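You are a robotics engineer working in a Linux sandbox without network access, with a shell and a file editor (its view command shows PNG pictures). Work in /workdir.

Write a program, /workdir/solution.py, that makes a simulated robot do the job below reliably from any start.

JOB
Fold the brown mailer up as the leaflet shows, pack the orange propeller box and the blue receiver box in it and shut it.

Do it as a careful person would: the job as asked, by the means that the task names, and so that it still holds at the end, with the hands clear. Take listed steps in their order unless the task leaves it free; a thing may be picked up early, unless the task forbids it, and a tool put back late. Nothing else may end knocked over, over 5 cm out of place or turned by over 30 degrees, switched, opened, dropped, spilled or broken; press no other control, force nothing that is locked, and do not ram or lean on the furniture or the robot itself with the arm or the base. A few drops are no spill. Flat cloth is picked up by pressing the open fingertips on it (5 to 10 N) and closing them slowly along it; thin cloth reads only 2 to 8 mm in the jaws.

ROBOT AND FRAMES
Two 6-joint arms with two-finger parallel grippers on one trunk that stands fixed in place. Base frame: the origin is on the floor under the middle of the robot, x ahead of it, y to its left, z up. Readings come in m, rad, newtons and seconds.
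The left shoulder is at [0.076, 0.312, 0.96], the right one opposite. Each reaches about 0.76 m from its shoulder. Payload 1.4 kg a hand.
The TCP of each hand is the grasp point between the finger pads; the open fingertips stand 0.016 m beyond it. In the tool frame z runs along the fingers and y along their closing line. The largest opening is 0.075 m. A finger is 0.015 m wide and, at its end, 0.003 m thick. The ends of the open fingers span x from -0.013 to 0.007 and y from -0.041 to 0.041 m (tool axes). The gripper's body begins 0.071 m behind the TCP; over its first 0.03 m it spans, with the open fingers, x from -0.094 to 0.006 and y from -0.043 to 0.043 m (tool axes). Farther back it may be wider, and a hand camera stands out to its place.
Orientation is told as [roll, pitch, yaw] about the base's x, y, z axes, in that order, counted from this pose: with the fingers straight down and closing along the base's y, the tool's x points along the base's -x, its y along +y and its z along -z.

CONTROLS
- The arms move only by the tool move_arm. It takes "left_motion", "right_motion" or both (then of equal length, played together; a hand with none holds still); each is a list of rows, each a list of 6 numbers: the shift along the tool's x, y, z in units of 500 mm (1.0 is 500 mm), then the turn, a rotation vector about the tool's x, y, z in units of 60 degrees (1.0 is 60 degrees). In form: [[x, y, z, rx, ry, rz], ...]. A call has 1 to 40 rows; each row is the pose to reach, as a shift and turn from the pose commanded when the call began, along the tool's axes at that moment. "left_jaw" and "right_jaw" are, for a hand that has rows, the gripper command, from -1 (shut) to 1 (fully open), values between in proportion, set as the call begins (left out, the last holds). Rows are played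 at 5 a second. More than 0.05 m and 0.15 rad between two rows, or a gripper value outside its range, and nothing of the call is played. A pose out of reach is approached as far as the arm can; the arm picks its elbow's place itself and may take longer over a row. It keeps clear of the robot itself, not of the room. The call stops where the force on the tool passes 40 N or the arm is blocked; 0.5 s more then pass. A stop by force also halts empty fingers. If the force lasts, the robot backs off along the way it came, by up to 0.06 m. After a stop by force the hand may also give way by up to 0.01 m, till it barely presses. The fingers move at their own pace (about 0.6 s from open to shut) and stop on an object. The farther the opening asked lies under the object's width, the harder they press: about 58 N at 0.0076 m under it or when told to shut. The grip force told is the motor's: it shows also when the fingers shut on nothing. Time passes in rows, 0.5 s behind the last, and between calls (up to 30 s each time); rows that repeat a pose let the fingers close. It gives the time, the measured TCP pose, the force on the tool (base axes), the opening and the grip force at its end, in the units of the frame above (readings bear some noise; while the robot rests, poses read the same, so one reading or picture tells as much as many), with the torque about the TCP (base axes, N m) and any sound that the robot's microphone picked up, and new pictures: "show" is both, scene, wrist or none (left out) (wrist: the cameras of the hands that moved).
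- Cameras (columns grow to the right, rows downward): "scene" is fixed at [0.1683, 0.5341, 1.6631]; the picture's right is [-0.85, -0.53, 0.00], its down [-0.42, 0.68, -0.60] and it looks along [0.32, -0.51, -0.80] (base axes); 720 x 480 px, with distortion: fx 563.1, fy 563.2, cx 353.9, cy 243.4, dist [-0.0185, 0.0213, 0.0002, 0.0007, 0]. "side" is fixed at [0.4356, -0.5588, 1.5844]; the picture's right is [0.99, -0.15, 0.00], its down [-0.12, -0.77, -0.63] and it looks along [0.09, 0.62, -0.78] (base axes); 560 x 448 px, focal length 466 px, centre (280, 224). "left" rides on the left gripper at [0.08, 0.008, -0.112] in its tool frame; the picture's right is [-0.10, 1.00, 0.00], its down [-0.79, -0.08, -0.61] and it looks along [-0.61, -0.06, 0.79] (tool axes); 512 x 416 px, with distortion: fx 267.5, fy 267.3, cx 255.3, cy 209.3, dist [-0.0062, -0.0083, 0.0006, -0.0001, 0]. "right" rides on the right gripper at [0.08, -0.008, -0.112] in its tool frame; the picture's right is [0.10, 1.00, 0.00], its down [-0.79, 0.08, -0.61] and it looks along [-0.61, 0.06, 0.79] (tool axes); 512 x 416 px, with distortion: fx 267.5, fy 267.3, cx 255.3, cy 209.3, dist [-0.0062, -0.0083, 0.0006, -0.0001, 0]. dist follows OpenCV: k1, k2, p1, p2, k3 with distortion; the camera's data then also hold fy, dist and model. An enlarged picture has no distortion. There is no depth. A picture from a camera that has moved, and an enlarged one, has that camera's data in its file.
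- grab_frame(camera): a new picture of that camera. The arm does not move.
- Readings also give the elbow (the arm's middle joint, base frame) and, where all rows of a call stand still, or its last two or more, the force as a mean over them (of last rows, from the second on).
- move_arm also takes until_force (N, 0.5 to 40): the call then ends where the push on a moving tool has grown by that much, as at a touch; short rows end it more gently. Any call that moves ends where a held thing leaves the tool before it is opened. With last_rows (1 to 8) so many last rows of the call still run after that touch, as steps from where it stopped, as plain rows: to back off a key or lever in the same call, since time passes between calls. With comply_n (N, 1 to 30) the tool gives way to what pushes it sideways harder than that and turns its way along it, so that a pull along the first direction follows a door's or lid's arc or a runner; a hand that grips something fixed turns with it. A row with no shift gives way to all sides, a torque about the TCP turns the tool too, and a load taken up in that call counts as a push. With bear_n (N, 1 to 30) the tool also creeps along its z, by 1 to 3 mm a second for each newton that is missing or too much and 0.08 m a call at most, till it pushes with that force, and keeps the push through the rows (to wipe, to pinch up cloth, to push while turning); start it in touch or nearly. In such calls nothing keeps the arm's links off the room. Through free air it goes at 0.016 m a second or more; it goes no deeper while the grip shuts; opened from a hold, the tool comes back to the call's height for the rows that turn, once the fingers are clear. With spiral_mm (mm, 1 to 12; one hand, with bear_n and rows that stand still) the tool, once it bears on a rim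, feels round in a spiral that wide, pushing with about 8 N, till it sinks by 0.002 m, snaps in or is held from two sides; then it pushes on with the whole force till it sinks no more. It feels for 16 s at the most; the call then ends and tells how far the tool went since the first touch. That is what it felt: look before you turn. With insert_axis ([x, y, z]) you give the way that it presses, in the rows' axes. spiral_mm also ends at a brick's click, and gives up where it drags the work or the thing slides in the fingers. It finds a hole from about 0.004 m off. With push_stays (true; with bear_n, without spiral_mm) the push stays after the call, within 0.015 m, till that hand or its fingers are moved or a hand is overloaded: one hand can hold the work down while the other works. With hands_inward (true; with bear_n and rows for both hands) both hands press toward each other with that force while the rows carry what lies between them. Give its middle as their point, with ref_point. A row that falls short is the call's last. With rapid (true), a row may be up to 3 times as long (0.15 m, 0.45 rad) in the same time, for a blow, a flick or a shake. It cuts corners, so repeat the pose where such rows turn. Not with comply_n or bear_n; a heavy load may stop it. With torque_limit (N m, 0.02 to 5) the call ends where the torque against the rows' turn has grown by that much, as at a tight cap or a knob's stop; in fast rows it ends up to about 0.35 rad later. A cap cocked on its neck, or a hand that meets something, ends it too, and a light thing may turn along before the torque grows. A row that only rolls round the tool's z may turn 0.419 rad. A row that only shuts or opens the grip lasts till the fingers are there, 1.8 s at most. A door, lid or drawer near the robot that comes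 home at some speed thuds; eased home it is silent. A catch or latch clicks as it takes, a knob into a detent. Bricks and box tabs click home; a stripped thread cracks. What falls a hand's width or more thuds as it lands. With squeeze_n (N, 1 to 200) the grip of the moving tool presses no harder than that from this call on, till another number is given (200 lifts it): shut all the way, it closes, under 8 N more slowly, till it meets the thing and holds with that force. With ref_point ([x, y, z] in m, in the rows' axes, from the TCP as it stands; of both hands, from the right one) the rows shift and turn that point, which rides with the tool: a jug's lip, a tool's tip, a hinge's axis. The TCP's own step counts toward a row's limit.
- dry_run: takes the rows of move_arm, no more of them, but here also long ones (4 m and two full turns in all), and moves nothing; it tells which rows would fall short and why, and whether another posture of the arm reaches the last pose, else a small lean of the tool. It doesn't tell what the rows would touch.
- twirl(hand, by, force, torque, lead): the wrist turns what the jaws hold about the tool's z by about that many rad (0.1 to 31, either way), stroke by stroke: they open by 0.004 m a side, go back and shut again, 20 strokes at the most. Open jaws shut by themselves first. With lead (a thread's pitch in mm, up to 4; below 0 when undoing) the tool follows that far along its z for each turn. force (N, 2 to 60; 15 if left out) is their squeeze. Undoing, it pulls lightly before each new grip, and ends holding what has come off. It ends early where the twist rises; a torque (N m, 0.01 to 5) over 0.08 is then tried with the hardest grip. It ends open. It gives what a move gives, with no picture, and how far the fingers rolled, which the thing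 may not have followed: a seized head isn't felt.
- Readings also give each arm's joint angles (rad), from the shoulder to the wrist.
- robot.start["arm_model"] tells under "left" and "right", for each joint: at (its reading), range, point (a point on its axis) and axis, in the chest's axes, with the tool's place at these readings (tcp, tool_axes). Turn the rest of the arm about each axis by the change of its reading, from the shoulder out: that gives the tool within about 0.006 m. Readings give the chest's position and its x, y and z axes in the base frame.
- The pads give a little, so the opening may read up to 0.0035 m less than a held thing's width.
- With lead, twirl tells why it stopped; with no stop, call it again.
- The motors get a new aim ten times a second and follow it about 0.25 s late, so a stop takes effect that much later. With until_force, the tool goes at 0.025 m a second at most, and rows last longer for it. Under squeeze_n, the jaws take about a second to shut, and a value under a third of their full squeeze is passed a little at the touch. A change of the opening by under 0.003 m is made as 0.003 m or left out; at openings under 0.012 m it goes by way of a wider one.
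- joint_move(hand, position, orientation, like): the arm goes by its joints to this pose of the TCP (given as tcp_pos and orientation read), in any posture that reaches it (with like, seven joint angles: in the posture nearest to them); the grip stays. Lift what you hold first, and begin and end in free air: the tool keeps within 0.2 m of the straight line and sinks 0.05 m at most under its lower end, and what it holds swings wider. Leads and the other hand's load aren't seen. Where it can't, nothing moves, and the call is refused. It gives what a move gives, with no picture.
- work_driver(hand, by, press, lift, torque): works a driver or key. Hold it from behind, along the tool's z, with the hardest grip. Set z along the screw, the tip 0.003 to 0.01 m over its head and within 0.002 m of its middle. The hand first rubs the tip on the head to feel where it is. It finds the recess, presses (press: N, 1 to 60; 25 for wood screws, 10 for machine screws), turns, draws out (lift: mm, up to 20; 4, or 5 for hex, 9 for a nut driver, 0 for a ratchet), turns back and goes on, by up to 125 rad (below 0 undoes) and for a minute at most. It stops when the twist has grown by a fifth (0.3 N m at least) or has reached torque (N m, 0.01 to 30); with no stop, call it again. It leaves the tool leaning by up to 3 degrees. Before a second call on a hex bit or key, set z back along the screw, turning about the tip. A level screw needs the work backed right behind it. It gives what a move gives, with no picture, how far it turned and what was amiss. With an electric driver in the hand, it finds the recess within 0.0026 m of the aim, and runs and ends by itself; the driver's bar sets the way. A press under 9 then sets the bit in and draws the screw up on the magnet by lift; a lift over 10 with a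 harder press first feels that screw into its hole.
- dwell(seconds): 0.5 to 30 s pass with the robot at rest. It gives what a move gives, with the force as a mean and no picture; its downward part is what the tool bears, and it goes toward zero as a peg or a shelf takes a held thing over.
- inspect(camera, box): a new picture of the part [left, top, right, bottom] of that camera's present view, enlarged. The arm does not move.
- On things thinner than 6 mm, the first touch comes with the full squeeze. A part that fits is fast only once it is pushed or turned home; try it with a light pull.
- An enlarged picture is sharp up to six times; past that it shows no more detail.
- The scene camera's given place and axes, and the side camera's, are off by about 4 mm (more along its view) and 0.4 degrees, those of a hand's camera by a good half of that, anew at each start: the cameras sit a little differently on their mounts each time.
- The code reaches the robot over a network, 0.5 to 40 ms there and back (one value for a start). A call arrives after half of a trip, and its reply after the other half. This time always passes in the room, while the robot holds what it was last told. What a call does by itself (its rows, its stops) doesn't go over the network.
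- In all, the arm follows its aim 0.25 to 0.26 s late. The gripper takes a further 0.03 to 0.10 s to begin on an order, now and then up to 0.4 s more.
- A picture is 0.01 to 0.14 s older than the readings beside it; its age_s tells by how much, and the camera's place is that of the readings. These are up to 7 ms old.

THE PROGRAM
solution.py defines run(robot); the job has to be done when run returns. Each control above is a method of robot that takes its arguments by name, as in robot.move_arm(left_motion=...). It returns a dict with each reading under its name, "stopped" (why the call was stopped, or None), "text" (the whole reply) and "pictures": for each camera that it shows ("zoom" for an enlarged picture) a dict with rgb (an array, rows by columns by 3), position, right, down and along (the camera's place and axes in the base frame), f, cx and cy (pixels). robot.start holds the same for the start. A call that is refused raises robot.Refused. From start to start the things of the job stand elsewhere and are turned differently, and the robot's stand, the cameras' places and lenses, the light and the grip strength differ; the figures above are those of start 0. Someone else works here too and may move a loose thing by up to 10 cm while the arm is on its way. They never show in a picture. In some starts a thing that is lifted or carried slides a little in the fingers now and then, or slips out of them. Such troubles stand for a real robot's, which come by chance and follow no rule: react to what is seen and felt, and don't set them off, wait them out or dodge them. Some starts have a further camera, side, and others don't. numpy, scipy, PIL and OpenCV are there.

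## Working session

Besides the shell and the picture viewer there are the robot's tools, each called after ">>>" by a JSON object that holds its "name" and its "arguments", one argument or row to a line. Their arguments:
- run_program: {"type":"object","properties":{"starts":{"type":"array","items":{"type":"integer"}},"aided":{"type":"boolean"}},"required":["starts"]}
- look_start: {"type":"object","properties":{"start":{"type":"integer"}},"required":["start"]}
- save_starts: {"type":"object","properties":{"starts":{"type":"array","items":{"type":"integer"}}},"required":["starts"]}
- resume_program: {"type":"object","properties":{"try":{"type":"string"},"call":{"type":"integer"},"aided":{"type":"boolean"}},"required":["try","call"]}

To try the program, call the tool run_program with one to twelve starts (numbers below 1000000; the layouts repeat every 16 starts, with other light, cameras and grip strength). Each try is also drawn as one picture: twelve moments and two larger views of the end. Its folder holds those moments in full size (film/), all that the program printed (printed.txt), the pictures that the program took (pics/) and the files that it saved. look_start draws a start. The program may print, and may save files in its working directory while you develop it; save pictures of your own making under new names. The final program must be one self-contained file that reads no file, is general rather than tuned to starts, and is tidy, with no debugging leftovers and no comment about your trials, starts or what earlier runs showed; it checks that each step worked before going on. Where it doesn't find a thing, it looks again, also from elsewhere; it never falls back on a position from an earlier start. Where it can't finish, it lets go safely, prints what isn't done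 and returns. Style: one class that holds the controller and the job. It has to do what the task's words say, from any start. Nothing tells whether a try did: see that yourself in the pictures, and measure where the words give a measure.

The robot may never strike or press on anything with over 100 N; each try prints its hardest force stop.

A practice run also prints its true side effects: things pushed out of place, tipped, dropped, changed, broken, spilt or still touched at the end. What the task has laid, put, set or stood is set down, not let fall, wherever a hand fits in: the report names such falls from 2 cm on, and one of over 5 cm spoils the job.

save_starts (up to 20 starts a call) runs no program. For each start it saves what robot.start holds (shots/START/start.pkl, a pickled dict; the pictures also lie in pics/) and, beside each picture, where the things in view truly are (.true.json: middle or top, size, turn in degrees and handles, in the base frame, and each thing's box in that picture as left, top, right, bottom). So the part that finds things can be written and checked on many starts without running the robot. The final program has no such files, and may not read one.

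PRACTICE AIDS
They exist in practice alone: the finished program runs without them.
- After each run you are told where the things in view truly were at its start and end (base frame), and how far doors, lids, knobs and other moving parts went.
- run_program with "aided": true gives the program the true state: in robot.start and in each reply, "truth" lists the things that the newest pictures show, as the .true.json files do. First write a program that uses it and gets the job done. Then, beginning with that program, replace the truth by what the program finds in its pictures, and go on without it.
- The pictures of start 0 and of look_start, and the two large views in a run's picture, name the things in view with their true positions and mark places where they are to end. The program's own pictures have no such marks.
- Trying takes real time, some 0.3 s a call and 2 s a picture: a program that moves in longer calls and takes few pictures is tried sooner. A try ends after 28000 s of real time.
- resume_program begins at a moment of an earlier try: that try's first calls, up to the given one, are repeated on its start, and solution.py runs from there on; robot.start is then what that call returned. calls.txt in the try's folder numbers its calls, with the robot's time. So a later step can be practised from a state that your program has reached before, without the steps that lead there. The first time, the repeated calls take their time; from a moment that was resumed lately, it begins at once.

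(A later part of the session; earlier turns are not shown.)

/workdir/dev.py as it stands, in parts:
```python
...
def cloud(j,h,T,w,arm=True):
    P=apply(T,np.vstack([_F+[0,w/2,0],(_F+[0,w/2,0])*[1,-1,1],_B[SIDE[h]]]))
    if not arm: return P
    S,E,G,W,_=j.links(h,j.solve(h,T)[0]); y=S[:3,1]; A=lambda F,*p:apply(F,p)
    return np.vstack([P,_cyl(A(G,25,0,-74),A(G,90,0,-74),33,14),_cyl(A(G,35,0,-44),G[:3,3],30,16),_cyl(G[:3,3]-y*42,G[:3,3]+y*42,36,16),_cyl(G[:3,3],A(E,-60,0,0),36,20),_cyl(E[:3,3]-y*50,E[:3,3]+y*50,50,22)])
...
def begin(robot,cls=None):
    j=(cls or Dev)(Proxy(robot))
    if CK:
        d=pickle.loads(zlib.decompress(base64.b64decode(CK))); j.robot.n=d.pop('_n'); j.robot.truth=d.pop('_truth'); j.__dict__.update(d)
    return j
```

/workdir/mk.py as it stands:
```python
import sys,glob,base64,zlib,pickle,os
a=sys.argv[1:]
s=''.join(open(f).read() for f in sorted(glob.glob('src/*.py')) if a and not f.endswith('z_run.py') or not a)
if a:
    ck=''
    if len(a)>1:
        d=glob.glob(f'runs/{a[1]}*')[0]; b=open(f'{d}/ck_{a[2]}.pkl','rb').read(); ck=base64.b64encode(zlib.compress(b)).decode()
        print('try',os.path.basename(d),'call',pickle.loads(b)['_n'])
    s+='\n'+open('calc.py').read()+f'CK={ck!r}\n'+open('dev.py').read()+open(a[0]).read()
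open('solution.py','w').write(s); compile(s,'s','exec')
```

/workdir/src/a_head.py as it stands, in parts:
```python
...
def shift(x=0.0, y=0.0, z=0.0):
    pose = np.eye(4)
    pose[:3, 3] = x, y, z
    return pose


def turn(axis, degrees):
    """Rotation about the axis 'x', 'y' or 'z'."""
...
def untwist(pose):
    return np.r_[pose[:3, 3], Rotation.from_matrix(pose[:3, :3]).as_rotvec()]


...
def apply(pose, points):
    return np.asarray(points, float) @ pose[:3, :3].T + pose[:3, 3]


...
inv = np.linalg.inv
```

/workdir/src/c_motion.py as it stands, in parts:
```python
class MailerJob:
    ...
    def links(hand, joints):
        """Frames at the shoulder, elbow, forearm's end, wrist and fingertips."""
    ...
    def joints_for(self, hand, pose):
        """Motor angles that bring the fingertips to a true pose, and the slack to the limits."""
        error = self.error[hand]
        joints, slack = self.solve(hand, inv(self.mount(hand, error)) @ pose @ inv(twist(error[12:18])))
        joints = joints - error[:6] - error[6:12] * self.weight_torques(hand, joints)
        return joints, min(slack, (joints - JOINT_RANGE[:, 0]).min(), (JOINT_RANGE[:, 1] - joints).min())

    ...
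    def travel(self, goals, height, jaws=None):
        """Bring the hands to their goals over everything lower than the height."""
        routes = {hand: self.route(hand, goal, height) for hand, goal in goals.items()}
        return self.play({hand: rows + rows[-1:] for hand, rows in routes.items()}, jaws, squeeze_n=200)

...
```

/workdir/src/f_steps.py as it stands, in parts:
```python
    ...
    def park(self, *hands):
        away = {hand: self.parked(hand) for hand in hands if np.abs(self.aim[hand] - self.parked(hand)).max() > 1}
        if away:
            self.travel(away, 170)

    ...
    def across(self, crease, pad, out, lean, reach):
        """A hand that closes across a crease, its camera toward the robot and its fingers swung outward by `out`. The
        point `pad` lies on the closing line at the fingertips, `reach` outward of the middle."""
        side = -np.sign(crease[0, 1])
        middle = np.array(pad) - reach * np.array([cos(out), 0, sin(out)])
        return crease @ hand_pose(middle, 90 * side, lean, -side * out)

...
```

View /workdir/v/a.png

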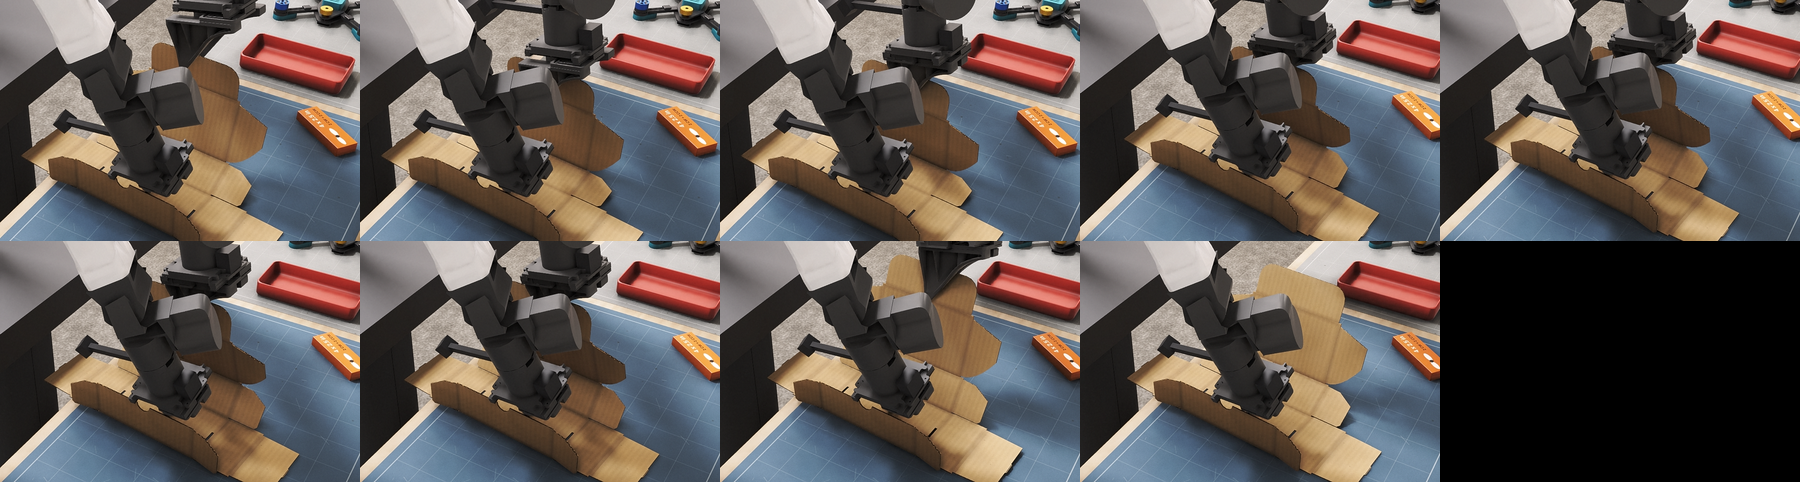

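```bash
cd /workdir && ls && wc -l src/*.py dev.py mk.py off.py && cat src/a_head.py src/b_card.py
```

```text
cal.pkl
cal1.py
cal2.py
cal3.py
calc.py
dev.py
fit.py
geo.py
lib0.py
lib1.py
mk.py
off.py
old
p.sh
pics
runs
sh.py
shots
solution.py
src
start0
t.py
util.py
v
x1.py
   75 src/a_head.py
   32 src/b_card.py
  178 src/c_motion.py
  186 src/f_steps.py
  103 dev.py
   10 mk.py
   18 off.py
  602 total
"""Fold the mailer, pack the two boxes and shut it.

Lengths are in mm and angles in degrees, except joint angles (rad). Poses are 4x4 matrices. The world frame is the
robot's base frame lifted to the table top. The mailer frame lies under the middle of the mailer's floor, with X along
its long side and Y toward the lid. A hand's pose is that of the point between its fingertips.
"""
import cv2
import numpy as np
from scipy.ndimage import map_coordinates
from scipy.optimize import least_squares
from scipy.spatial.transform import Rotation

SIDE = {'left': 1, 'right': -1}
OTHER = {'left': 'right', 'right': 'left'}
TABLE_HEIGHT = 740.0
CARD = 1.5
JOINT_RANGE = np.array([[-2.58, 3.02], [-1.54, 2.06], [0.035, 3.05], [-1.536, 1.536], [0.035, 3.107], [-2.06, 2.06]])


def shift(x=0.0, y=0.0, z=0.0):
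    pose = np.eye(4)
    pose[:3, 3] = x, y, z
    return pose


def turn(axis, degrees):
    """Rotation about the axis 'x', 'y' or 'z'."""
    i, j = {'x': (1, 2), 'y': (2, 0), 'z': (0, 1)}[axis]
    pose = np.eye(4)
    pose[i, i] = pose[j, j] = cos(degrees)
    pose[j, i] = sin(degrees)
    pose[i, j] = -pose[j, i]
    return pose


def twist(six):
    """Pose from a shift and a rotation vector in rad."""
    pose = shift(*six[:3])
    pose[:3, :3] = cv2.Rodrigues(np.array(six[3:], float))[0]
    return pose


def untwist(pose):
    return np.r_[pose[:3, 3], Rotation.from_matrix(pose[:3, :3]).as_rotvec()]


def sin(degrees):
    return np.sin(np.radians(degrees))


def cos(degrees):
    return np.cos(np.radians(degrees))


def wrap(degrees, period=360):
    return (degrees + period / 2) % period - period / 2


def heading(vector):
    return np.degrees(np.arctan2(vector[1], vector[0]))


def apply(pose, points):
    return np.asarray(points, float) @ pose[:3, :3].T + pose[:3, 3]


def hand_pose(point, camera, lean=0.0, tilt=0.0):
    """Fingers down at a point, the camera on the side with that heading. The wrist leans toward the camera's side by
    `lean`; `tilt` swings the fingers along their closing line, toward the heading camera + 90."""
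    return shift(*point) @ turn('z', camera) @ turn('x', tilt) @ turn('y', lean) @ turn('x', 180)


inv = np.linalg.inv


def mailer_panels():
    """The blank as name: (parent, distance of the crease from the middle, heading away from the crease, outline)."""
    def whole(half):
        return half + [(-x, y) for x, y in half[::-1]]

    panels = {
        'floor': (None, 0, 0, whole([(86, -51), (86, 51)])),
        'front': ('floor', 51, -90, whole([(5.2, -99.2), (9.1, -103), (10.5, -108.2), (84, -108.2), (84, -51)])),
        'back': ('floor', 51, 90, whole([(84, 51), (84, 108)])),
        'lid': ('back', 108, 90, whole([(78, 108), (78, 207.7)])),
        'tuck': ('lid', 207.7, 90, whole([(74, 207.7), (74, 238), (72.3, 247), (67.5, 254), (60.5, 259), (52, 260.5)]))}
    ear = [(83.4, 53), (127, 53), (130.5, 57), (130.5, 91.5), (106, 106), (83.4, 107)]
    wing = [(77.4, 110), (92, 114), (100, 120), (110, 130), (120, 142.5), (127, 154), (127, 187), (77.4, 204.5)]
    for end, sign, away in (('left ', -1, 180), ('right ', 1, 0)):
        for name, parent, crease, outline in (
                ('front ear', 'front', 83.4, [(x, -y) for x, y in ear[::-1]]),
                ('back ear', 'back', 83.4, ear),
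                ('outer', 'floor', 86, [(86, -52), (142.8, -52), (142.8, 52), (86, 52)]),
                ('top', end + 'outer', 142.8, [(142.8, -49.3), (147.5, -49.3), (147.5, 49.3), (142.8, 49.3)]),
                ('inner', end + 'top', 147.5, [(147.5, -49.3), (203.6, -46.3), (203.6, 46.3), (147.5, 49.3)]),
                ('wing', 'lid', 77.4, wing)):
            panels[end + name] = (parent, crease, away, [(sign * x, y) for x, y in outline[::sign]])
    return {name: (*rest, np.c_[outline, np.zeros(len(outline))]) for name, (*rest, outline) in panels.items()}


PANELS = mailer_panels()


class Unfinished(Exception):
    """A step could not be done."""
```

```bash
cd /workdir && cat src/c_motion.py
```

```text
class MailerJob:
    def __init__(self, robot):
        self.robot = robot
        self.reply = robot.start
        self.error = {hand: np.zeros(24) for hand in SIDE}
        self.command = {hand: self.read_pose(hand) for hand in SIDE}
        self.aim = {hand: self.tip(hand) for hand in SIDE}
        self.mailer = np.eye(4)
        self.fold = dict.fromkeys(PANELS, 0.0)

    # ---------------------------------------------------------------- arm model

    @staticmethod
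    def links(hand, joints):
        """Frames at the shoulder, elbow, forearm's end, wrist and fingertips."""
        side, q = SIDE[hand], np.degrees(joints)
        shoulder = shift(60, 300 * side, 960 - TABLE_HEIGHT) @ turn('z', -side * q[0]) @ shift(20) @ turn('y', q[1])
        elbow = shoulder @ shift(z=264) @ turn('y', q[2])
        forearm = elbow @ shift(-60, 0, 245) @ turn('y', q[3] - 180)
        wrist = forearm @ shift(z=-74) @ turn('x', side * (q[4] - 90))
        return shoulder, elbow, forearm, wrist, wrist @ turn('z', side * q[5]) @ turn('y', 180) @ shift(44, 0, 182.3)

    @staticmethod
    def solve(hand, pose):
        """Joint angles for a fingertip pose of the ideal arm, and the slack (rad) to its limits."""
        side = SIDE[hand]
        wrist = apply(pose, [-44, 0, -182.3]) - [60, 300 * side, 960 - TABLE_HEIGHT]
        swing = np.arctan2(wrist[1], wrist[0])
        m = turn('z', -np.degrees(swing)) @ pose @ turn('y', 180)
        pitch = np.arctan2(m[0, 2], m[2, 2])
        out, up = np.hypot(*wrist[:2]) - 20 + 74 * np.sin(pitch), wrist[2] + 74 * np.cos(pitch)
        upper, fore = 264, np.hypot(245, 60)
        stretch = (out ** 2 + up ** 2 - upper ** 2 - fore ** 2) / (2 * upper * fore)
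        bend = np.arccos(np.clip(stretch, -1, 1))
        q2 = np.arctan2(out, up) - np.arctan2(fore * np.sin(bend), upper + fore * np.cos(bend))
        q3 = bend + np.arctan2(60, 245)
        q = np.array([-side * swing, q2, q3, pitch + np.pi - q2 - q3, np.pi / 2 - side * np.arcsin(np.clip(m[1, 2], -1, 1)),
                      side * np.arctan2(m[1, 0], m[1, 1])])
        return q, min((q - JOINT_RANGE[:, 0]).min(), (JOINT_RANGE[:, 1] - q).min(), 2 * (0.97 - stretch))

    def weight_torques(self, hand, joints):
        shoulder, elbow, forearm, wrist, tips = self.links(hand, joints)
        pivots = np.array([frame[:3, 3] for frame in (shoulder, elbow, forearm, wrist, wrist)])
        axes = np.array([shoulder[:3, 1]] * 3 + [SIDE[hand] * wrist[:3, 0], SIDE[hand] * wrist[:3, 2]])
        centres = np.array([pivots[:2].mean(0), pivots[1:3].mean(0), pivots[3], pivots[3], apply(tips, [-40, 0, -96])])
        arms = (centres[None] - pivots[:, None]) * np.triu(np.tile([1.5, 1.0, 0.45, 0.4, 0.6], (5, 1)))[..., None]
        arms = arms.sum(1) * 9.8e-3
        return np.r_[0, arms[:, 0] * axes[:, 1] - arms[:, 1] * axes[:, 0]]

    def mount(self, hand, error):
        foot = shift(60, 300 * SIDE[hand], 180)
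        return foot @ twist(error[18:24]) @ inv(foot)

    def true_pose(self, hand, read):
        """Where the fingertips are when the motors give this pose. The error holds the joints' offsets and sag, and the
        misalignments of the hand and of the arm's foot."""
        error, joints = self.error[hand], self.solve(hand, read)[0]
        joints = joints + error[:6] + error[6:12] * self.weight_torques(hand, joints)
        return self.mount(hand, error) @ self.links(hand, joints)[-1] @ twist(error[12:18])

    def joints_for(self, hand, pose):
        """Motor angles that bring the fingertips to a true pose, and the slack to the limits."""
        error = self.error[hand]
        joints, slack = self.solve(hand, inv(self.mount(hand, error)) @ pose @ inv(twist(error[12:18])))
        joints = joints - error[:6] - error[6:12] * self.weight_torques(hand, joints)
        return joints, min(slack, (joints - JOINT_RANGE[:, 0]).min(), (JOINT_RANGE[:, 1] - joints).min())

    # ---------------------------------------------------------------- readings

    def read_pose(self, hand):
        pose = shift(*np.array(self.reply[hand + '_tcp_pos']) * 1000 - [0, 0, TABLE_HEIGHT])
        pose[:3, :3] = Rotation.from_euler('xyz', self.reply[hand + '_orientation']).as_matrix()
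        return pose @ turn('y', 180) @ shift(z=16)

    def tip(self, hand):
        return self.true_pose(hand, self.read_pose(hand))

    def local_tip(self, hand):
        return inv(self.mailer) @ self.tip(hand)

    def opening(self, hand):
        return self.reply[hand + '_grip_width'] * 1000

    def push(self, hand):
        return self.reply[hand + '_force'][2]

    # ---------------------------------------------------------------- motion

    def play(self, paths, jaws=None, **options):
        """Play a list of true poses for each hand, one a row. Tells whether all of them were played."""
        count = max(len(path) for path in paths.values())
        for first in range(0, count, 40):
            ends = {}
            for hand, path in paths.items():
                origin = inv(self.command[hand] @ shift(z=-16))
                poses = [path[min(i, len(path) - 1)] for i in range(first, min(first + 40, count))]
                solved = [self.joints_for(hand, pose) for pose in poses]
                if min(slack for _, slack in solved) < -0.04:
                    raise Unfinished(f'the {hand} arm cannot reach')
                reads = [self.links(hand, joints)[-1] for joints, _ in solved]
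                rows = [untwist(origin @ read @ shift(z=-16)) / np.repeat([500, np.pi / 3], 3) for read in reads]
                options[hand + '_motion'] = np.array(rows).tolist()
                if jaws and hand in jaws:
                    options[hand + '_jaw'] = float(np.clip(jaws[hand] / 37.5 - 1, -1, 1))
                ends[hand] = reads[-1], poses[-1]
            self.reply = self.robot.move_arm(**options)
            for hand in paths:
                self.command[hand], self.aim[hand] = ends[hand]
            if self.reply['stopped']:
                for hand in paths:
                    self.command[hand], self.aim[hand] = self.read_pose(hand), self.tip(hand)
                return False
        return True

    def resync(self, hand):
        """In free air, put the robot's commanded pose back to one that is known here."""
        self.command[hand], self.aim[hand] = self.read_pose(hand), self.tip(hand)
        self.reply = self.robot.joint_move(hand=hand, position=self.reply[hand + '_tcp_pos'],
                                           orientation=self.reply[hand + '_orientation'], like=self.reply[hand + '_joint angles'])

    def line(self, start, poses, pace):
        """Rows along straight pieces through the poses, at most `pace` mm apart."""
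        rows = []
        for end in poses:
            way, swing = end[:3, 3] - start[:3, 3], untwist(inv(start) @ end)[3:]
            count = int(max(np.linalg.norm(way) / pace, np.linalg.norm(swing) / min(0.12, pace / 100)) + 0.999) or 1
            rows += [shift(*way * k) @ start @ twist([0, 0, 0, *swing * k]) for k in np.arange(1, count + 1) / count]
            start = end
        return rows

    def glide(self, ways, pace=20, rest=1, jaws=None, **options):
        """Move each hand along straight pieces through its poses, then let it rest for some rows."""
        rows = {hand: self.line(self.aim[hand], poses, pace) for hand, poses in ways.items()}
        return self.play({hand: path + path[-1:] * rest for hand, path in rows.items()}, jaws, **options)

    def move(self, hand, *poses, jaw=None, **options):
        return self.glide({hand: poses or [self.aim[hand]]}, jaws=None if jaw is None else {hand: jaw}, **options)

    def rise(self, hand, height, **options):
        return self.move(hand, shift(z=height) @ self.aim[hand], **options)

    def route(self, hand, goal, height):
        """Rows that go up to a height, over by the joints, and down to the goal."""
        def above(pose):
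            return shift(z=max(0, height - pose[2, 3])) @ pose

        start, end = above(self.aim[hand]), above(goal)
        first, last = self.joints_for(hand, start)[0], self.joints_for(hand, end)[0]
        over = []
        for k in np.linspace(0, 1, 2 + int(np.abs(last - first).max() / 0.08))[1:]:
            pose = self.true_pose(hand, self.links(hand, first + k * (last - first))[-1])
            pose[:3, 3] = start[:3, 3] + k * (end[:3, 3] - start[:3, 3])
            over.append(pose)
        return self.line(self.aim[hand], [start] + over[:-1] + [end, goal], 35)

    def travel(self, goals, height, jaws=None):
        """Bring the hands to their goals over everything lower than the height."""
        routes = {hand: self.route(hand, goal, height) for hand, goal in goals.items()}
        return self.play({hand: rows + rows[-1:] for hand, rows in routes.items()}, jaws, squeeze_n=200)

    def parked(self, hand):
        return hand_pose([300, 330 * SIDE[hand], 170], 150 * SIDE[hand], 10)

    def at(self, point, camera, lean=0.0, tilt=0.0):
        """A hand pose given in the mailer frame."""
        return self.mailer @ hand_pose(point, camera, lean, tilt)

    def press(self, hands, force, depth=25):
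        """Lower the hands until each bears on something with that force."""
        floor = {hand: self.aim[hand][2, 3] - depth for hand in hands}
        while True:
            hands = [hand for hand in hands
                     if self.tip(hand)[2, 3] - self.aim[hand][2, 3] < 2.2 or self.push(hand) < force - 1.5]
            if not hands or any(self.aim[hand][2, 3] < floor[hand] for hand in hands):
                return not hands
            self.glide({hand: [shift(z=-np.clip((force - self.push(hand)) / 3, 1, 3)) @ self.aim[hand]]
                        for hand in hands}, rest=0)
```

```bash
cd /workdir && cat src/f_steps.py && cat x1.py
```

```text
    # ---------------------------------------------------------------- sliding the mailer

    def reachable(self, hand, poses):
        """The least slack along the poses; negative also where the hand would come near the robot's own shelf."""
        slack = min(self.joints_for(hand, pose)[1] for pose in poses)
        corners = [[-104, 43, -87], [-104, -43, -87], [-104, 0, -128], [97, 0, -146], [97, 0, -115], [-48, 0, -206]]
        points = np.vstack([apply(pose, corners) for pose in poses])
        return min(slack, np.maximum(points[:, 0] - 195, points[:, 2] - 185).min() / 100)

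    def slide(self, tracks):
        """Press the shut fingertips on a thing at the first point of each hand's track and draw it along the rest."""
        poses = {}
        for hand, track in tracks.items():
            way = track[-1] - track[-2]
            lag = way / np.linalg.norm(way) * min(14, 4 + np.linalg.norm(track[-1] - track[0]) / 2)
            track = np.vstack([track, track[-1] + np.outer([0.5, 1, 1, 1], lag)]) + [0, 0, 1.5]
            choices = [[hand_pose(point, SIDE[hand] * camera, lean) for point in track]
                       for lean in (0, 8, 16, 28, 40) for camera in (120, 90, 150, 65)]
            poses[hand] = max(choices, key=lambda choice: min(0.1, self.reachable(hand, choice[::3])))
        self.travel({hand: shift(z=4) @ poses[hand][0] for hand in poses}, 60, dict.fromkeys(poses, 0))
        self.play({hand: poses[hand][:1] * 4 + poses[hand] for hand in poses}, bear_n=4)
        self.glide({hand: [shift(z=60) @ self.aim[hand]] for hand in poses})
        for hand in poses:
            self.resync(hand)

    def places_toward(self, goal, pivot, share, count):
        """Poses of the mailer on a share of the way to the goal, turning about the pivot."""
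        way = apply(goal, pivot) - apply(self.mailer, pivot)
        swing = wrap(heading(goal[:, 0]) - heading(self.mailer[:, 0]))
        return [shift(*way * min(1, 2 * k if share < 1 else k)) @ self.mailer @ shift(*pivot) @ turn('z', swing * k)
                @ inv(shift(*pivot)) for k in np.linspace(0, share, count)]

    def off_place(self, goal):
        off = inv(goal) @ self.mailer
        return np.hypot(*off[:2, 3]) > 15 or abs(heading(off[:, 0])) > 6

    def slide_blank(self, goal):
        """Draw and turn the flat blank with both hands to a pose in which both arms can work on it."""
        card = np.zeros((420, 440), np.uint8)
        for *_, outline in PANELS.values():
            cv2.fillPoly(card, [np.round(outline[:, :2] + [220, 130]).astype(np.int32)], 1)
        rows, columns = np.nonzero(cv2.distanceTransform(card, cv2.DIST_L2, 3)[::10, ::10] > 18)
        spots = np.c_[columns * 10 - 220, rows * 10 - 130, np.full(len(rows), CARD)]

        def usable(share):
            tracks = np.stack([apply(place, spots) for place in self.places_toward(goal, [0, 48, 0], share, 26)], 1)
            return {hand: tracks[(tracks[..., 0].min(1) > max(270, self.mat[0] + 5)) &
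                                 (np.hypot(tracks[..., 0] - 60, tracks[..., 1] - 300 * side).max(1) < 505)]
                    for hand, side in SIDE.items()}

        for _ in range(9):
            if not self.off_place(goal):
                return
            swing = abs(wrap(heading(goal[:, 0]) - heading(self.mailer[:, 0])))
            for share in np.array([1, 0.6]) / np.ceil(swing / 60 + 0.01):
                tracks = usable(share)
                apart = tracks['left'][:, None, ::5] - tracks['right'][None, :, ::5]
                score = np.minimum(apart[..., 1].min(2), 270) - 0.05 * np.abs(apart[..., 0]).max(2)
                if score.size and score.max() > 222:
                    left, right = np.unravel_index(score.argmax(), score.shape)
                    self.slide({'left': tracks['left'][left], 'right': tracks['right'][right]})
                    break
            else:
                way = apply(goal, [0, 48, 0]) - apply(self.mailer, [0, 48, 0])
                starts = apply(self.mailer, spots)
                starts = starts[np.minimum(starts[:, 0], starts[:, 0] + way[0]) > max(270, self.mat[0] + 5)]
                far = {hand: np.hypot(starts[:, 0] - 60, starts[:, 1] - 300 * side) for hand, side in SIDE.items()}
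                hand = min(far, key=lambda hand: far[hand].min())
                start = starts[(np.maximum(far[hand], 470) + 0.1 * np.linalg.norm(starts - self.mailer[:3, 3], axis=1)).argmin()]
                self.park(OTHER[hand])
                self.slide({hand: start + np.outer(np.linspace(0, 1, 26), way)})
            self.look()
        raise Unfinished('the blank would not slide into place')

    def park(self, *hands):
        away = {hand: self.parked(hand) for hand in hands if np.abs(self.aim[hand] - self.parked(hand)).max() > 1}
        if away:
            self.travel(away, 170)

    # ---------------------------------------------------------------- folding

    def crease(self, panel):
        """Frame on the table under a panel's crease in the flat blank, x pointing away from the middle."""
        return self.mailer @ turn('z', PANELS[panel][2]) @ shift(PANELS[panel][1])

    def across(self, crease, pad, out, lean, reach):
        """A hand that closes across a crease, its camera toward the robot and its fingers swung outward by `out`. The
        point `pad` lies on the closing line at the fingertips, `reach` outward of the middle."""
        side = -np.sign(crease[0, 1])
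        middle = np.array(pad) - reach * np.array([cos(out), 0, sin(out)])
        return crease @ hand_pose(middle, 90 * side, lean, -side * out)

    def hand_at(self, panel):
        """The hand on whose side a panel lies."""
        return 'left' if self.crease(panel)[1, 0] > 0 else 'right'

    def loosen(self, panel, along, length, lean, height):
        """Raise a flat flap a little: one fingertip bears inside the crease while the other takes the flap's edge and
        swings it up."""
        hand, crease, width = self.hand_at(panel), self.crease(panel), 75
        self.travel({hand: self.across(crease, [length + 5.5, along, 8], -1.2, lean, width / 2)}, height, {hand: width})
        if not self.press([hand], 15):
            return
        self.move(hand, jaw=0, rest=7, squeeze_n=7)
        self.press([hand], 25)
        width, depth = self.opening(hand), self.aim[hand][2, 3] + 1.5
        inner = (inv(crease) @ self.tip(hand))[0, 3] - width / 2
        for out in np.arange(3, 37, 3):
            if self.opening(hand) < length - 4:
                break
            self.move(hand, self.across(crease, [inner, along, depth], out, lean, -width / 2), pace=6, rest=0,
                      squeeze_n=7 if out < 10 else 4)
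            depth -= np.clip((26 - self.push(hand)) / 6, -1, 1.5)
            if out%6==0: self.say('loosen %.0f'%out, hand[0],[panel],(apply(inv(self.mailer)@crease,[20,along,0]),80))
        self.move(hand, shift(z=2) @ self.tip(hand), jaw=75, rest=4, squeeze_n=200)
        self.rise(hand, 40, rest=0)

    def hold(self, hand, pose, height, force=14):
        self.travel({hand: shift(z=7) @ pose}, height, {hand: 0})
        if not self.press([hand], force):
            raise Unfinished('found nothing to bear on')

    def ramp(self, crease, angle, radius, along, out, beyond, width, lean=12):
        """The outer finger's pad on a flap's edge that stands at an angle, the fingertip `beyond` it."""
        edge = [radius * cos(angle), along, CARD + radius * sin(angle)]
        return self.across(crease, edge, out, lean, width / 2) @ shift(z=beyond)

    def fold_front(self):
        hand, crease = self.hand_at('front'), self.crease('front')
        self.hold(OTHER[hand], self.across(crease, [-87, 0, CARD], 32, 12, 0), 70)
        self.say('hold','l')

        def pose(angle, radius):
            return self.ramp(crease, angle, radius, -22, np.interp(angle, [16, 50, 140], [-24, -28, -26]),
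                             np.interp(angle, [10, 50, 90, 140], [8, 10, 10, 6]), 24)

        self.travel({hand: pose(8, 70)}, 70, {hand: 24})
        self.move(hand, pose(10, 57), *[pose(angle, 53) for angle in range(16, 137, 4)], pace=8)
        self.say('front on','lr',['front','left front ear'],())
        self.robot.dwell(seconds=20)
        self.move(hand, *[pose(angle, 55) for angle in range(132, 65, -6)], pace=8, rest=0)
        self.rise(hand, 45)
        self.say('front off','lr',['front','left front ear'],())
        self.rise(OTHER[hand], 30)

    def fold_back(self):
        hand, crease = self.hand_at('back'), self.crease('back')
        holder = self.across(crease, [-51, 0, CARD], 20, 12, 0)
        self.hold(OTHER[hand], holder, 100)
        self.say('hold','r')

        def under(angle, radius):
            return self.ramp(crease, angle, radius, 0, np.interp(angle, [3, 20, 45, 70], [-24, -28, -22, -4]),
                             np.interp(angle, [3, 15, 50], [8, 12, 20]), 40)

        def holding(angle, grip, back=0):
            hinge = np.array([57 * cos(angle), 0, 57 * sin(angle) + CARD / 2])
            return self.across(crease, hinge + grip * np.array([sin(back), 0, cos(back)]), -back, 12, 0)

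        P=['back','lid','tuck','left back ear']
        self.travel({hand: under(2.6, 221)}, 70, {hand: 40})
        self.say('under','l',P,((0,200,20),100))
        for angles in (range(3,21,2),range(22,47,4),range(50,71,4)):
            self.move(hand, *[under(angle, np.interp(angle, [3, 10, 70], [208, 206, 204])) for angle in angles], pace=10)
            self.say('lift','l',P,((0,100,80),180))
        self.move(hand, self.across(crease, [60, 0, 108], -4, 12, 20), pace=10)
        self.say('down','lr',P,((0,100,80),180))
        self.move(hand, jaw=0, rest=5)
        self.say('shut','lr',P,((0,100,80),180))
        self.move(hand, *[holding(angle, 68) for angle in range(50, 101, 5)], pace=6)
        self.say('pinch','lr',P,((0,50,80),180))
        self.press([hand], 6)
        pinch = inv(crease) @ self.tip(hand)
        grip = pinch[2, 3] - np.sqrt(57 ** 2 - pinch[0, 3] ** 2) - CARD / 2
        self.say('grip %.1f'%grip,'lr',P,((0,50,80),180))
        self.move(OTHER[hand], holder @ shift(z=-75), shift(z=30) @ crease @ shift(-110) @ inv(crease) @ holder @ shift(z=-75))
        for angles in (range(106,123,4),range(126,139,4)):
            self.move(hand, *[shift(z=-2) @ holding(angle, grip) for angle in angles], pace=6)
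            self.say('over','l',P,((0,50,80),180))
        self.robot.dwell(seconds=20)
        self.move(hand, *[holding(angle, grip, (138 - angle) / 3) for angle in range(134, 85, -4)], pace=6)
        self.say('back','l',P,((0,50,80),180))
        self.move(hand, jaw=45, rest=3)
        self.move(hand, self.aim[hand] @ shift(z=-95))
        self.say('off','l',P,((0,50,80),180))

class D(Dev):
    def look(s,hand=None): s.cheat((0,50,0),250); print('look',s.mailer[:2,3],round(heading(s.mailer[:,0])),s.reply['time_s'])
def run(robot):
    j=begin(robot,D); j.usecal(2); j.mailer,j.fold=j.true_state(); j.mat=(265,-85)
    j.park('left','right')
    j.slide_blank(shift(395,-90)); j.check('placed')
    j.park('left'); j.loosen('front',-25,57.2,15,60); j.say('loose','',['front'],()); j.park('right'); j.cheat()
    j.loosen('tuck',0,52.8,15,60); j.say('loose','',['tuck','lid','back'],((0,200,0),100)); j.cheat(); j.check('loose')
    j.fold_front(); j.park('left'); j.cheat(); j.check('front')
    j.fold_back(); j.check('back')
```

```bash
cd /workdir && cat dev.py mk.py off.py sh.py p.sh
```

```text
# ---- development harness
import pickle, base64, zlib, time
from scipy.spatial import cKDTree
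np.set_printoptions(precision=1,suppress=True,linewidth=200)
class Proxy:
    def __init__(s,r,n=0): s._r=r; s.n=n; s.start=r.start; s.Refused=r.Refused; s.truth={}; s.note(r.start)
    def note(s,o):
        for t in o.get('truth',[]) if isinstance(o,dict) else []: s.truth[t['name']]=t
    def __getattr__(s,k):
        f=getattr(s._r,k)
        def g(**kw):
            s.n+=1; o=f(**kw); s.note(o)
            if k=='move_arm':
                if o['stopped']: print('STOP',s.n,o['stopped'][:150])
                elif not o['text'].startswith('time_s'): print('NOTE',s.n,o['text'].split('time_s')[0][:250])
                for w in ('click','thud','crack','sound'):
                    if w in o['text']: i=o['text'].find(w); print('SOUND',s.n,o['text'][max(0,i-30):i+50].replace('\n',' ')); break
            return o
        return g
def tname(n):
    return 'brown mailer '+{'front':'front wall','back':'back wall','tuck':'tuck flap'}.get(n,n).replace('outer','outer wall').replace('inner','inner wall').replace(' top',' wall top').replace('wing','lid wing')
def _box(lo,hi,st):
    g=[np.linspace(a,b,max(2,int(np.ceil((b-a)/st))+1)) for a,b in zip(lo,hi)]
    P=np.stack(np.meshgrid(*g,indexing='ij'),-1).reshape(-1,3); return P[((P==lo)|(P==hi)).any(1)]
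def _cyl(a,b,r,st):
    a,b=np.array(a,float),np.array(b,float); d=b-a; L=np.linalg.norm(d); d/=L
    u=np.cross(d,[.3,.5,.81]); u/=np.linalg.norm(u); v=np.cross(d,u); t=np.linspace(0,2*np.pi,int(2*np.pi*r/st)+1)[:-1]
    ring=np.outer(np.cos(t),u)+np.outer(np.sin(t),v)
    return np.vstack([a+d*s+ring*r for s in np.linspace(0,L,int(L/st)+2)]+[a+ring[::2]*r/2,b+ring[::2]*r/2,[a,b]])
def _fing():
    P=[]
    for d in np.r_[0,3,7,np.arange(12,85,6)]:
        x0=np.interp(d,[0,16,40,58,68,72,90],[-8,-20,-40,-60,-90,-95,-95]); x1=np.interp(d,[0,30],[4.5,6]); t=np.interp(d,[0,30,75,90],[3,9.5,25,25])
        for x in np.linspace(x0,x1,int((x1-x0)/7)+2):
            tt=3+(t-3)*np.clip((x-x0)/(-20-x0+1e-9),.45,1) if x<-20 else t
            P+=[(x,0,-d),(x,tt,-d)]+([(x,tt/2,-d)] if tt>10 and x in(x0,x1) else [])
    return np.array(P)
_F=_fing()
_B={sg:np.vstack([_box([-94,-43,-101],[6,43,-87],10),_cyl([-48,0,-101],[-48,0,-206],30,11),_box([-104,-15,-128],[-80,15,-91],10),_box([-15,-6+8*sg,-135],[66,6+8*sg,-123],12),_box([66,-13+8*sg,-146],[97,13+8*sg,-115],10)]) for sg in(1,-1)}
def cloud(j,h,T,w,arm=True):
    P=apply(T,np.vstack([_F+[0,w/2,0],(_F+[0,w/2,0])*[1,-1,1],_B[SIDE[h]]]))
    if not arm: return P
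    S,E,G,W,_=j.links(h,j.solve(h,T)[0]); y=S[:3,1]; A=lambda F,*p:apply(F,p)
    return np.vstack([P,_cyl(A(G,25,0,-74),A(G,90,0,-74),33,14),_cyl(A(G,35,0,-44),G[:3,3],30,16),_cyl(G[:3,3]-y*42,G[:3,3]+y*42,36,16),_cyl(G[:3,3],A(E,-60,0,0),36,20),_cyl(E[:3,3]-y*50,E[:3,3]+y*50,50,22)])
def pframes(ang):
    T={}
    for n,(par,c,a,_) in PANELS.items():
        H=turn('z',a)@shift(c); T[n]=shift(z=.75) if par is None else T[par]@H@turn('y',-ang.get(n,0))@inv(H)
    return T
def polydist(P,poly):
    a=poly[:,:2]; b=np.roll(a,-1,0); d=b-a; v=P[:,None,:2]-a
    t=np.clip((v*d).sum(-1)/(d*d).sum(-1),0,1); e=np.linalg.norm(v-t[...,None]*d,axis=-1).min(1)
    cr=((a[:,1]>P[:,None,1])!=(b[:,1]>P[:,None,1]))&(v[...,0]<v[...,1]*d[:,0]/(d[:,1]+1e-12))
    return np.hypot(np.where(cr.sum(1)%2,0,e),P[:,2])
def shelfgap(P):
    e=np.stack([P[:,0]-172,P[:,2]-155],1); return (np.linalg.norm(np.maximum(e,0),axis=1)+np.minimum(e.max(1),0)).min()
def cardgap(j,P,ang,lim=12):
    T=pframes(ang); g={n:polydist(apply(inv(j.mailer@T[n]),P),PANELS[n][3]).min() for n in PANELS}
    return {n:round(float(v)) for n,v in g.items() if v<lim}
class Dev(MailerJob):
    AIDED=True; CHECK=True
    def play(s,paths,jaws=None,**o):
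        if s.CHECK:
            n=max(map(len,paths.values())); w={h:(jaws or {}).get(h,s.opening(h)) for h in SIDE}; lo=dict(gap=999,shelf=999,slack=9)
            for i in sorted({*range(0,n,3),n-1}):
                T={h:paths[h][min(i,len(paths[h])-1)] if h in paths else s.aim[h] for h in SIDE}
                P={h:cloud(s,h,T[h],w[h]) for h in SIDE}
                lo['gap']=min(lo['gap'],cKDTree(P['left']).query(P['right'][::2],distance_upper_bound=40)[0].min())
                for h in paths: lo['shelf']=min(lo['shelf'],shelfgap(P[h])); lo['slack']=min(lo['slack'],s.joints_for(h,T[h])[1])
            if lo['gap']<12 or lo['shelf']<3 or lo['slack']<.02: print('WARN',s.robot.n+1,list(paths),{k:round(float(v),2) for k,v in lo.items()})
        return MailerJob.play(s,paths,jaws,**o)
    def usecal(s,st):
        for h in SIDE:
            c=CAL[st,h]; tool=shift(z=-16)@twist(np.r_[np.array(c['tp'])*1000,c['tr']])@shift(z=16)
            s.error[h]=np.r_[c['off'],c['sag'],untwist(tool),np.array(c['bp'])*1000,c['br']]; s.aim[h]=s.true_pose(h,s.command[h])
    def zoom(s,p=(0,0,30),half=150,cam=None):
        cam=cam or getattr(s,'CAM','scene'); pics=s.__dict__.setdefault('_pics',{})
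        if cam not in pics: pics[cam]={k:v for k,v in s.robot.grab_frame(camera=cam)['pictures'][cam].items() if k!='rgb'}
        c=pics[cam]; d=(apply(s.mailer,p)+[0,0,740])/1000-c['position']; z=d@c['along']; u,v=c['f']*(d@c['right'])/z+c['cx'],c['f']*(d@c['down'])/z+c['cy']; r=c['f']*half/1000/z
        W,H=(720,480) if cam=='scene' else (560,448)
        return s.robot.inspect(camera=cam,box=[int(max(0,u-r)),int(max(0,v-r)),int(min(W,u+r)),int(min(H,v+r))])
    def true_state(s):
        t=s.robot.truth; m=t['brown mailer']
        return shift(m['centre'][0]*1000,m['centre'][1]*1000)@turn('z',m['yaw']),{n:t[tname(n)]['now'] if tname(n) in t else 0. for n in PANELS}
    def cheat(s,*a,**k):
        s.zoom(*a,**k); s.mailer,s.fold=s.true_state()
    def say(s,tag,hands='',parts=(),pic=None):
        if pic is not None: s.zoom(*pic)
        out=[s.robot.n,tag]
        for h in SIDE:
            if h[0] in hands:
                p=s.local_tip(h)[:3,3]; out+=[h[0],p,'e',p-(inv(s.mailer)@s.aim[h])[:3,3],'F',(s.mailer[:3,:3].T@s.reply[h+'_force']).round(),'w',round(s.opening(h),1)]
        if parts and 'brown mailer' in s.robot.truth:
            M,f=s.true_state(); D=inv(s.mailer)@M; out+=[[f[n] for n in parts],D[:2,3].round(),round(heading(D[:,0])),s.robot.truth['brown mailer']['tilt']]
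        print(*out)
    def check(s,name):
        d={k:v for k,v in s.__dict__.items() if k not in('robot','reply','start')}; d['_n']=s.robot.n; d['_truth']=s.robot.truth
        pickle.dump(d,open(f'ck_{name}.pkl','wb')); print('CK',name,s.robot.n,'t',s.reply['time_s'])
def begin(robot,cls=None):
    j=(cls or Dev)(Proxy(robot))
    if CK:
        d=pickle.loads(zlib.decompress(base64.b64decode(CK))); j.robot.n=d.pop('_n'); j.robot.truth=d.pop('_truth'); j.__dict__.update(d)
    return j
import sys,glob,base64,zlib,pickle,os
a=sys.argv[1:]
s=''.join(open(f).read() for f in sorted(glob.glob('src/*.py')) if a and not f.endswith('z_run.py') or not a)
if a:
    ck=''
    if len(a)>1:
        d=glob.glob(f'runs/{a[1]}*')[0]; b=open(f'{d}/ck_{a[2]}.pkl','rb').read(); ck=base64.b64encode(zlib.compress(b)).decode()
        print('try',os.path.basename(d),'call',pickle.loads(b)['_n'])
    s+='\n'+open('calc.py').read()+f'CK={ck!r}\n'+open('dev.py').read()+open(a[0]).read()
open('solution.py','w').write(s); compile(s,'s','exec')
import glob,pickle,sys
exec(''.join(open(f).read() for f in sorted(glob.glob('/workdir/src/*.py')) if not f.endswith('z_run.py'))+'\n'+open('/workdir/calc.py').read()+"CK=''\n"+open('/workdir/dev.py').read())
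class Stub:
    Refused=Exception
    def __init__(s,i): s.start=pickle.load(open(f'/workdir/shots/{i}/start.pkl','rb'))
def draw(j,clouds,ang,c=(0,0,100),half=240,px=400):
    T=pframes(ang); out=[]
    for V in (np.array([[1,0,0],[0,1,0]]),np.array([[1,0,0],[0,0,1]]),np.array([[0,1,0],[0,0,1]])):
        im=np.full((px,px,3),255,np.uint8); f=lambda P:(((P-c)@V.T)*[1,-1]*px/2/half+px/2).astype(np.int32)
        for P,col in zip(clouds,((0,0,255),(255,0,0),(0,160,0))):
            for u in f(apply(inv(j.mailer),P)): cv2.circle(im,tuple(map(int,u)),0,col,-1)
        for n in PANELS: cv2.polylines(im,[f(apply(T[n],PANELS[n][3]))],True,(0,90,150),1,cv2.LINE_AA)
        out.append(im)
    return np.hstack(out)
def report(j,tag,ang,**hands):
    P={h:cloud(j,h,T,w) for h,(T,w) in hands.items()}
    print(tag,*[f"{h[0]}: slack {j.joints_for(h,hands[h][0])[1]:.2f} shelf {shelfgap(P[h]):.0f} z {P[h][len(_F)*2:,2].min():.0f} {cardgap(j,P[h],ang)}" for h in P],*(['gap',round(cKDTree(P['left']).query(P['right'])[0].min())] if len(P)>1 else []))
    return list(P.values())
import sys
from util import *
d=sorted(glob.glob('runs/*'))[-1] if sys.argv[1]=='-' else glob.glob(f'runs/{sys.argv[1]}*')[0]
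fs=sorted(glob.glob(d+'/pics/*'+(sys.argv[5] if len(sys.argv)>5 else '')+'*.png')); sel=eval('fs['+sys.argv[2]+']'); print([os.path.basename(f) for f in sel])
px=int(sys.argv[4]) if len(sys.argv)>4 else 400
ims=[Image.open(f).convert('RGB') for f in sel]; ims=[np.array(i.resize((px,int(px*i.height/i.width)),Image.LANCZOS)) for i in ims]
sheet(ims,int(sys.argv[3]),'v/a.png')
d=$(ls -d /workdir/runs/* | tail -1); n=$(wc -c < $d/printed.txt); echo $d; [ $n -gt 2900 ] && head -c $((n-2850)) $d/printed.txt | cut -c1-${1:-170}; true
```

```bash
cd /workdir && cat > x2.py <<'EOF'
def dry(j,h,poses):
    origin=inv(j.command[h]@shift(z=-16))
    rows=[untwist(origin@j.links(h,j.joints_for(h,p)[0])[-1]@shift(z=-16))/np.repeat([500,np.pi/3],3) for p in poses]
    return j.robot.dry_run(**{h+'_motion':np.array(rows).tolist()})['text']
def run(robot):
    j=begin(robot); j.CHECK=False; j.mailer=shift(395,-20,40)
    j.park('left','right'); c=j.mailer@turn('z',90)
    first=True
    for name,(ro,lo,dz,dx,w) in dict(vert=(0,0,0,0,0),hold20=(20,0,125,0,0),hold35=(35,0,125,0,0),both26=(26,-26,0,0,0),both45=(45,-45,0,0,0),v30=(0,-30,35,0,24),v50=(0,-50,25,0,0),off=(20,0,125,70,0),both26o=(26,-26,0,0,75)).items():
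        R=j.across(c,[0,0,0],ro,12,0); L=lambda d:j.across(c,[d,-dx,dz],lo,12,0)
        j.travel({'left':L(200)},60,{'left':w}); j.travel({'right':R},60,{'right':0})
        ds=np.arange(195,-1,-5); t=dry(j,'left',[L(d) for d in ds])
        import re
        if first: print(t[:900]); first=False
        m=re.search(r'(\d+)',t.split('ow',1)[1]) if 'ow' in t else None
        PR=cKDTree(cloud(j,'right',R,0))
        print(name,t[:130].replace('\n',' '))
        if m:
            d=ds[min(39,int(m.group(1))-1)]; P=cloud(j,'left',L(d),w); q=PR.query(P)[0]; print('   d',d,'gap',round(q.min(),1),'at left-local',apply(inv(L(d)),P[q.argmin()]))
EOF
python mk.py x2.py
```

```text
(no output)
```

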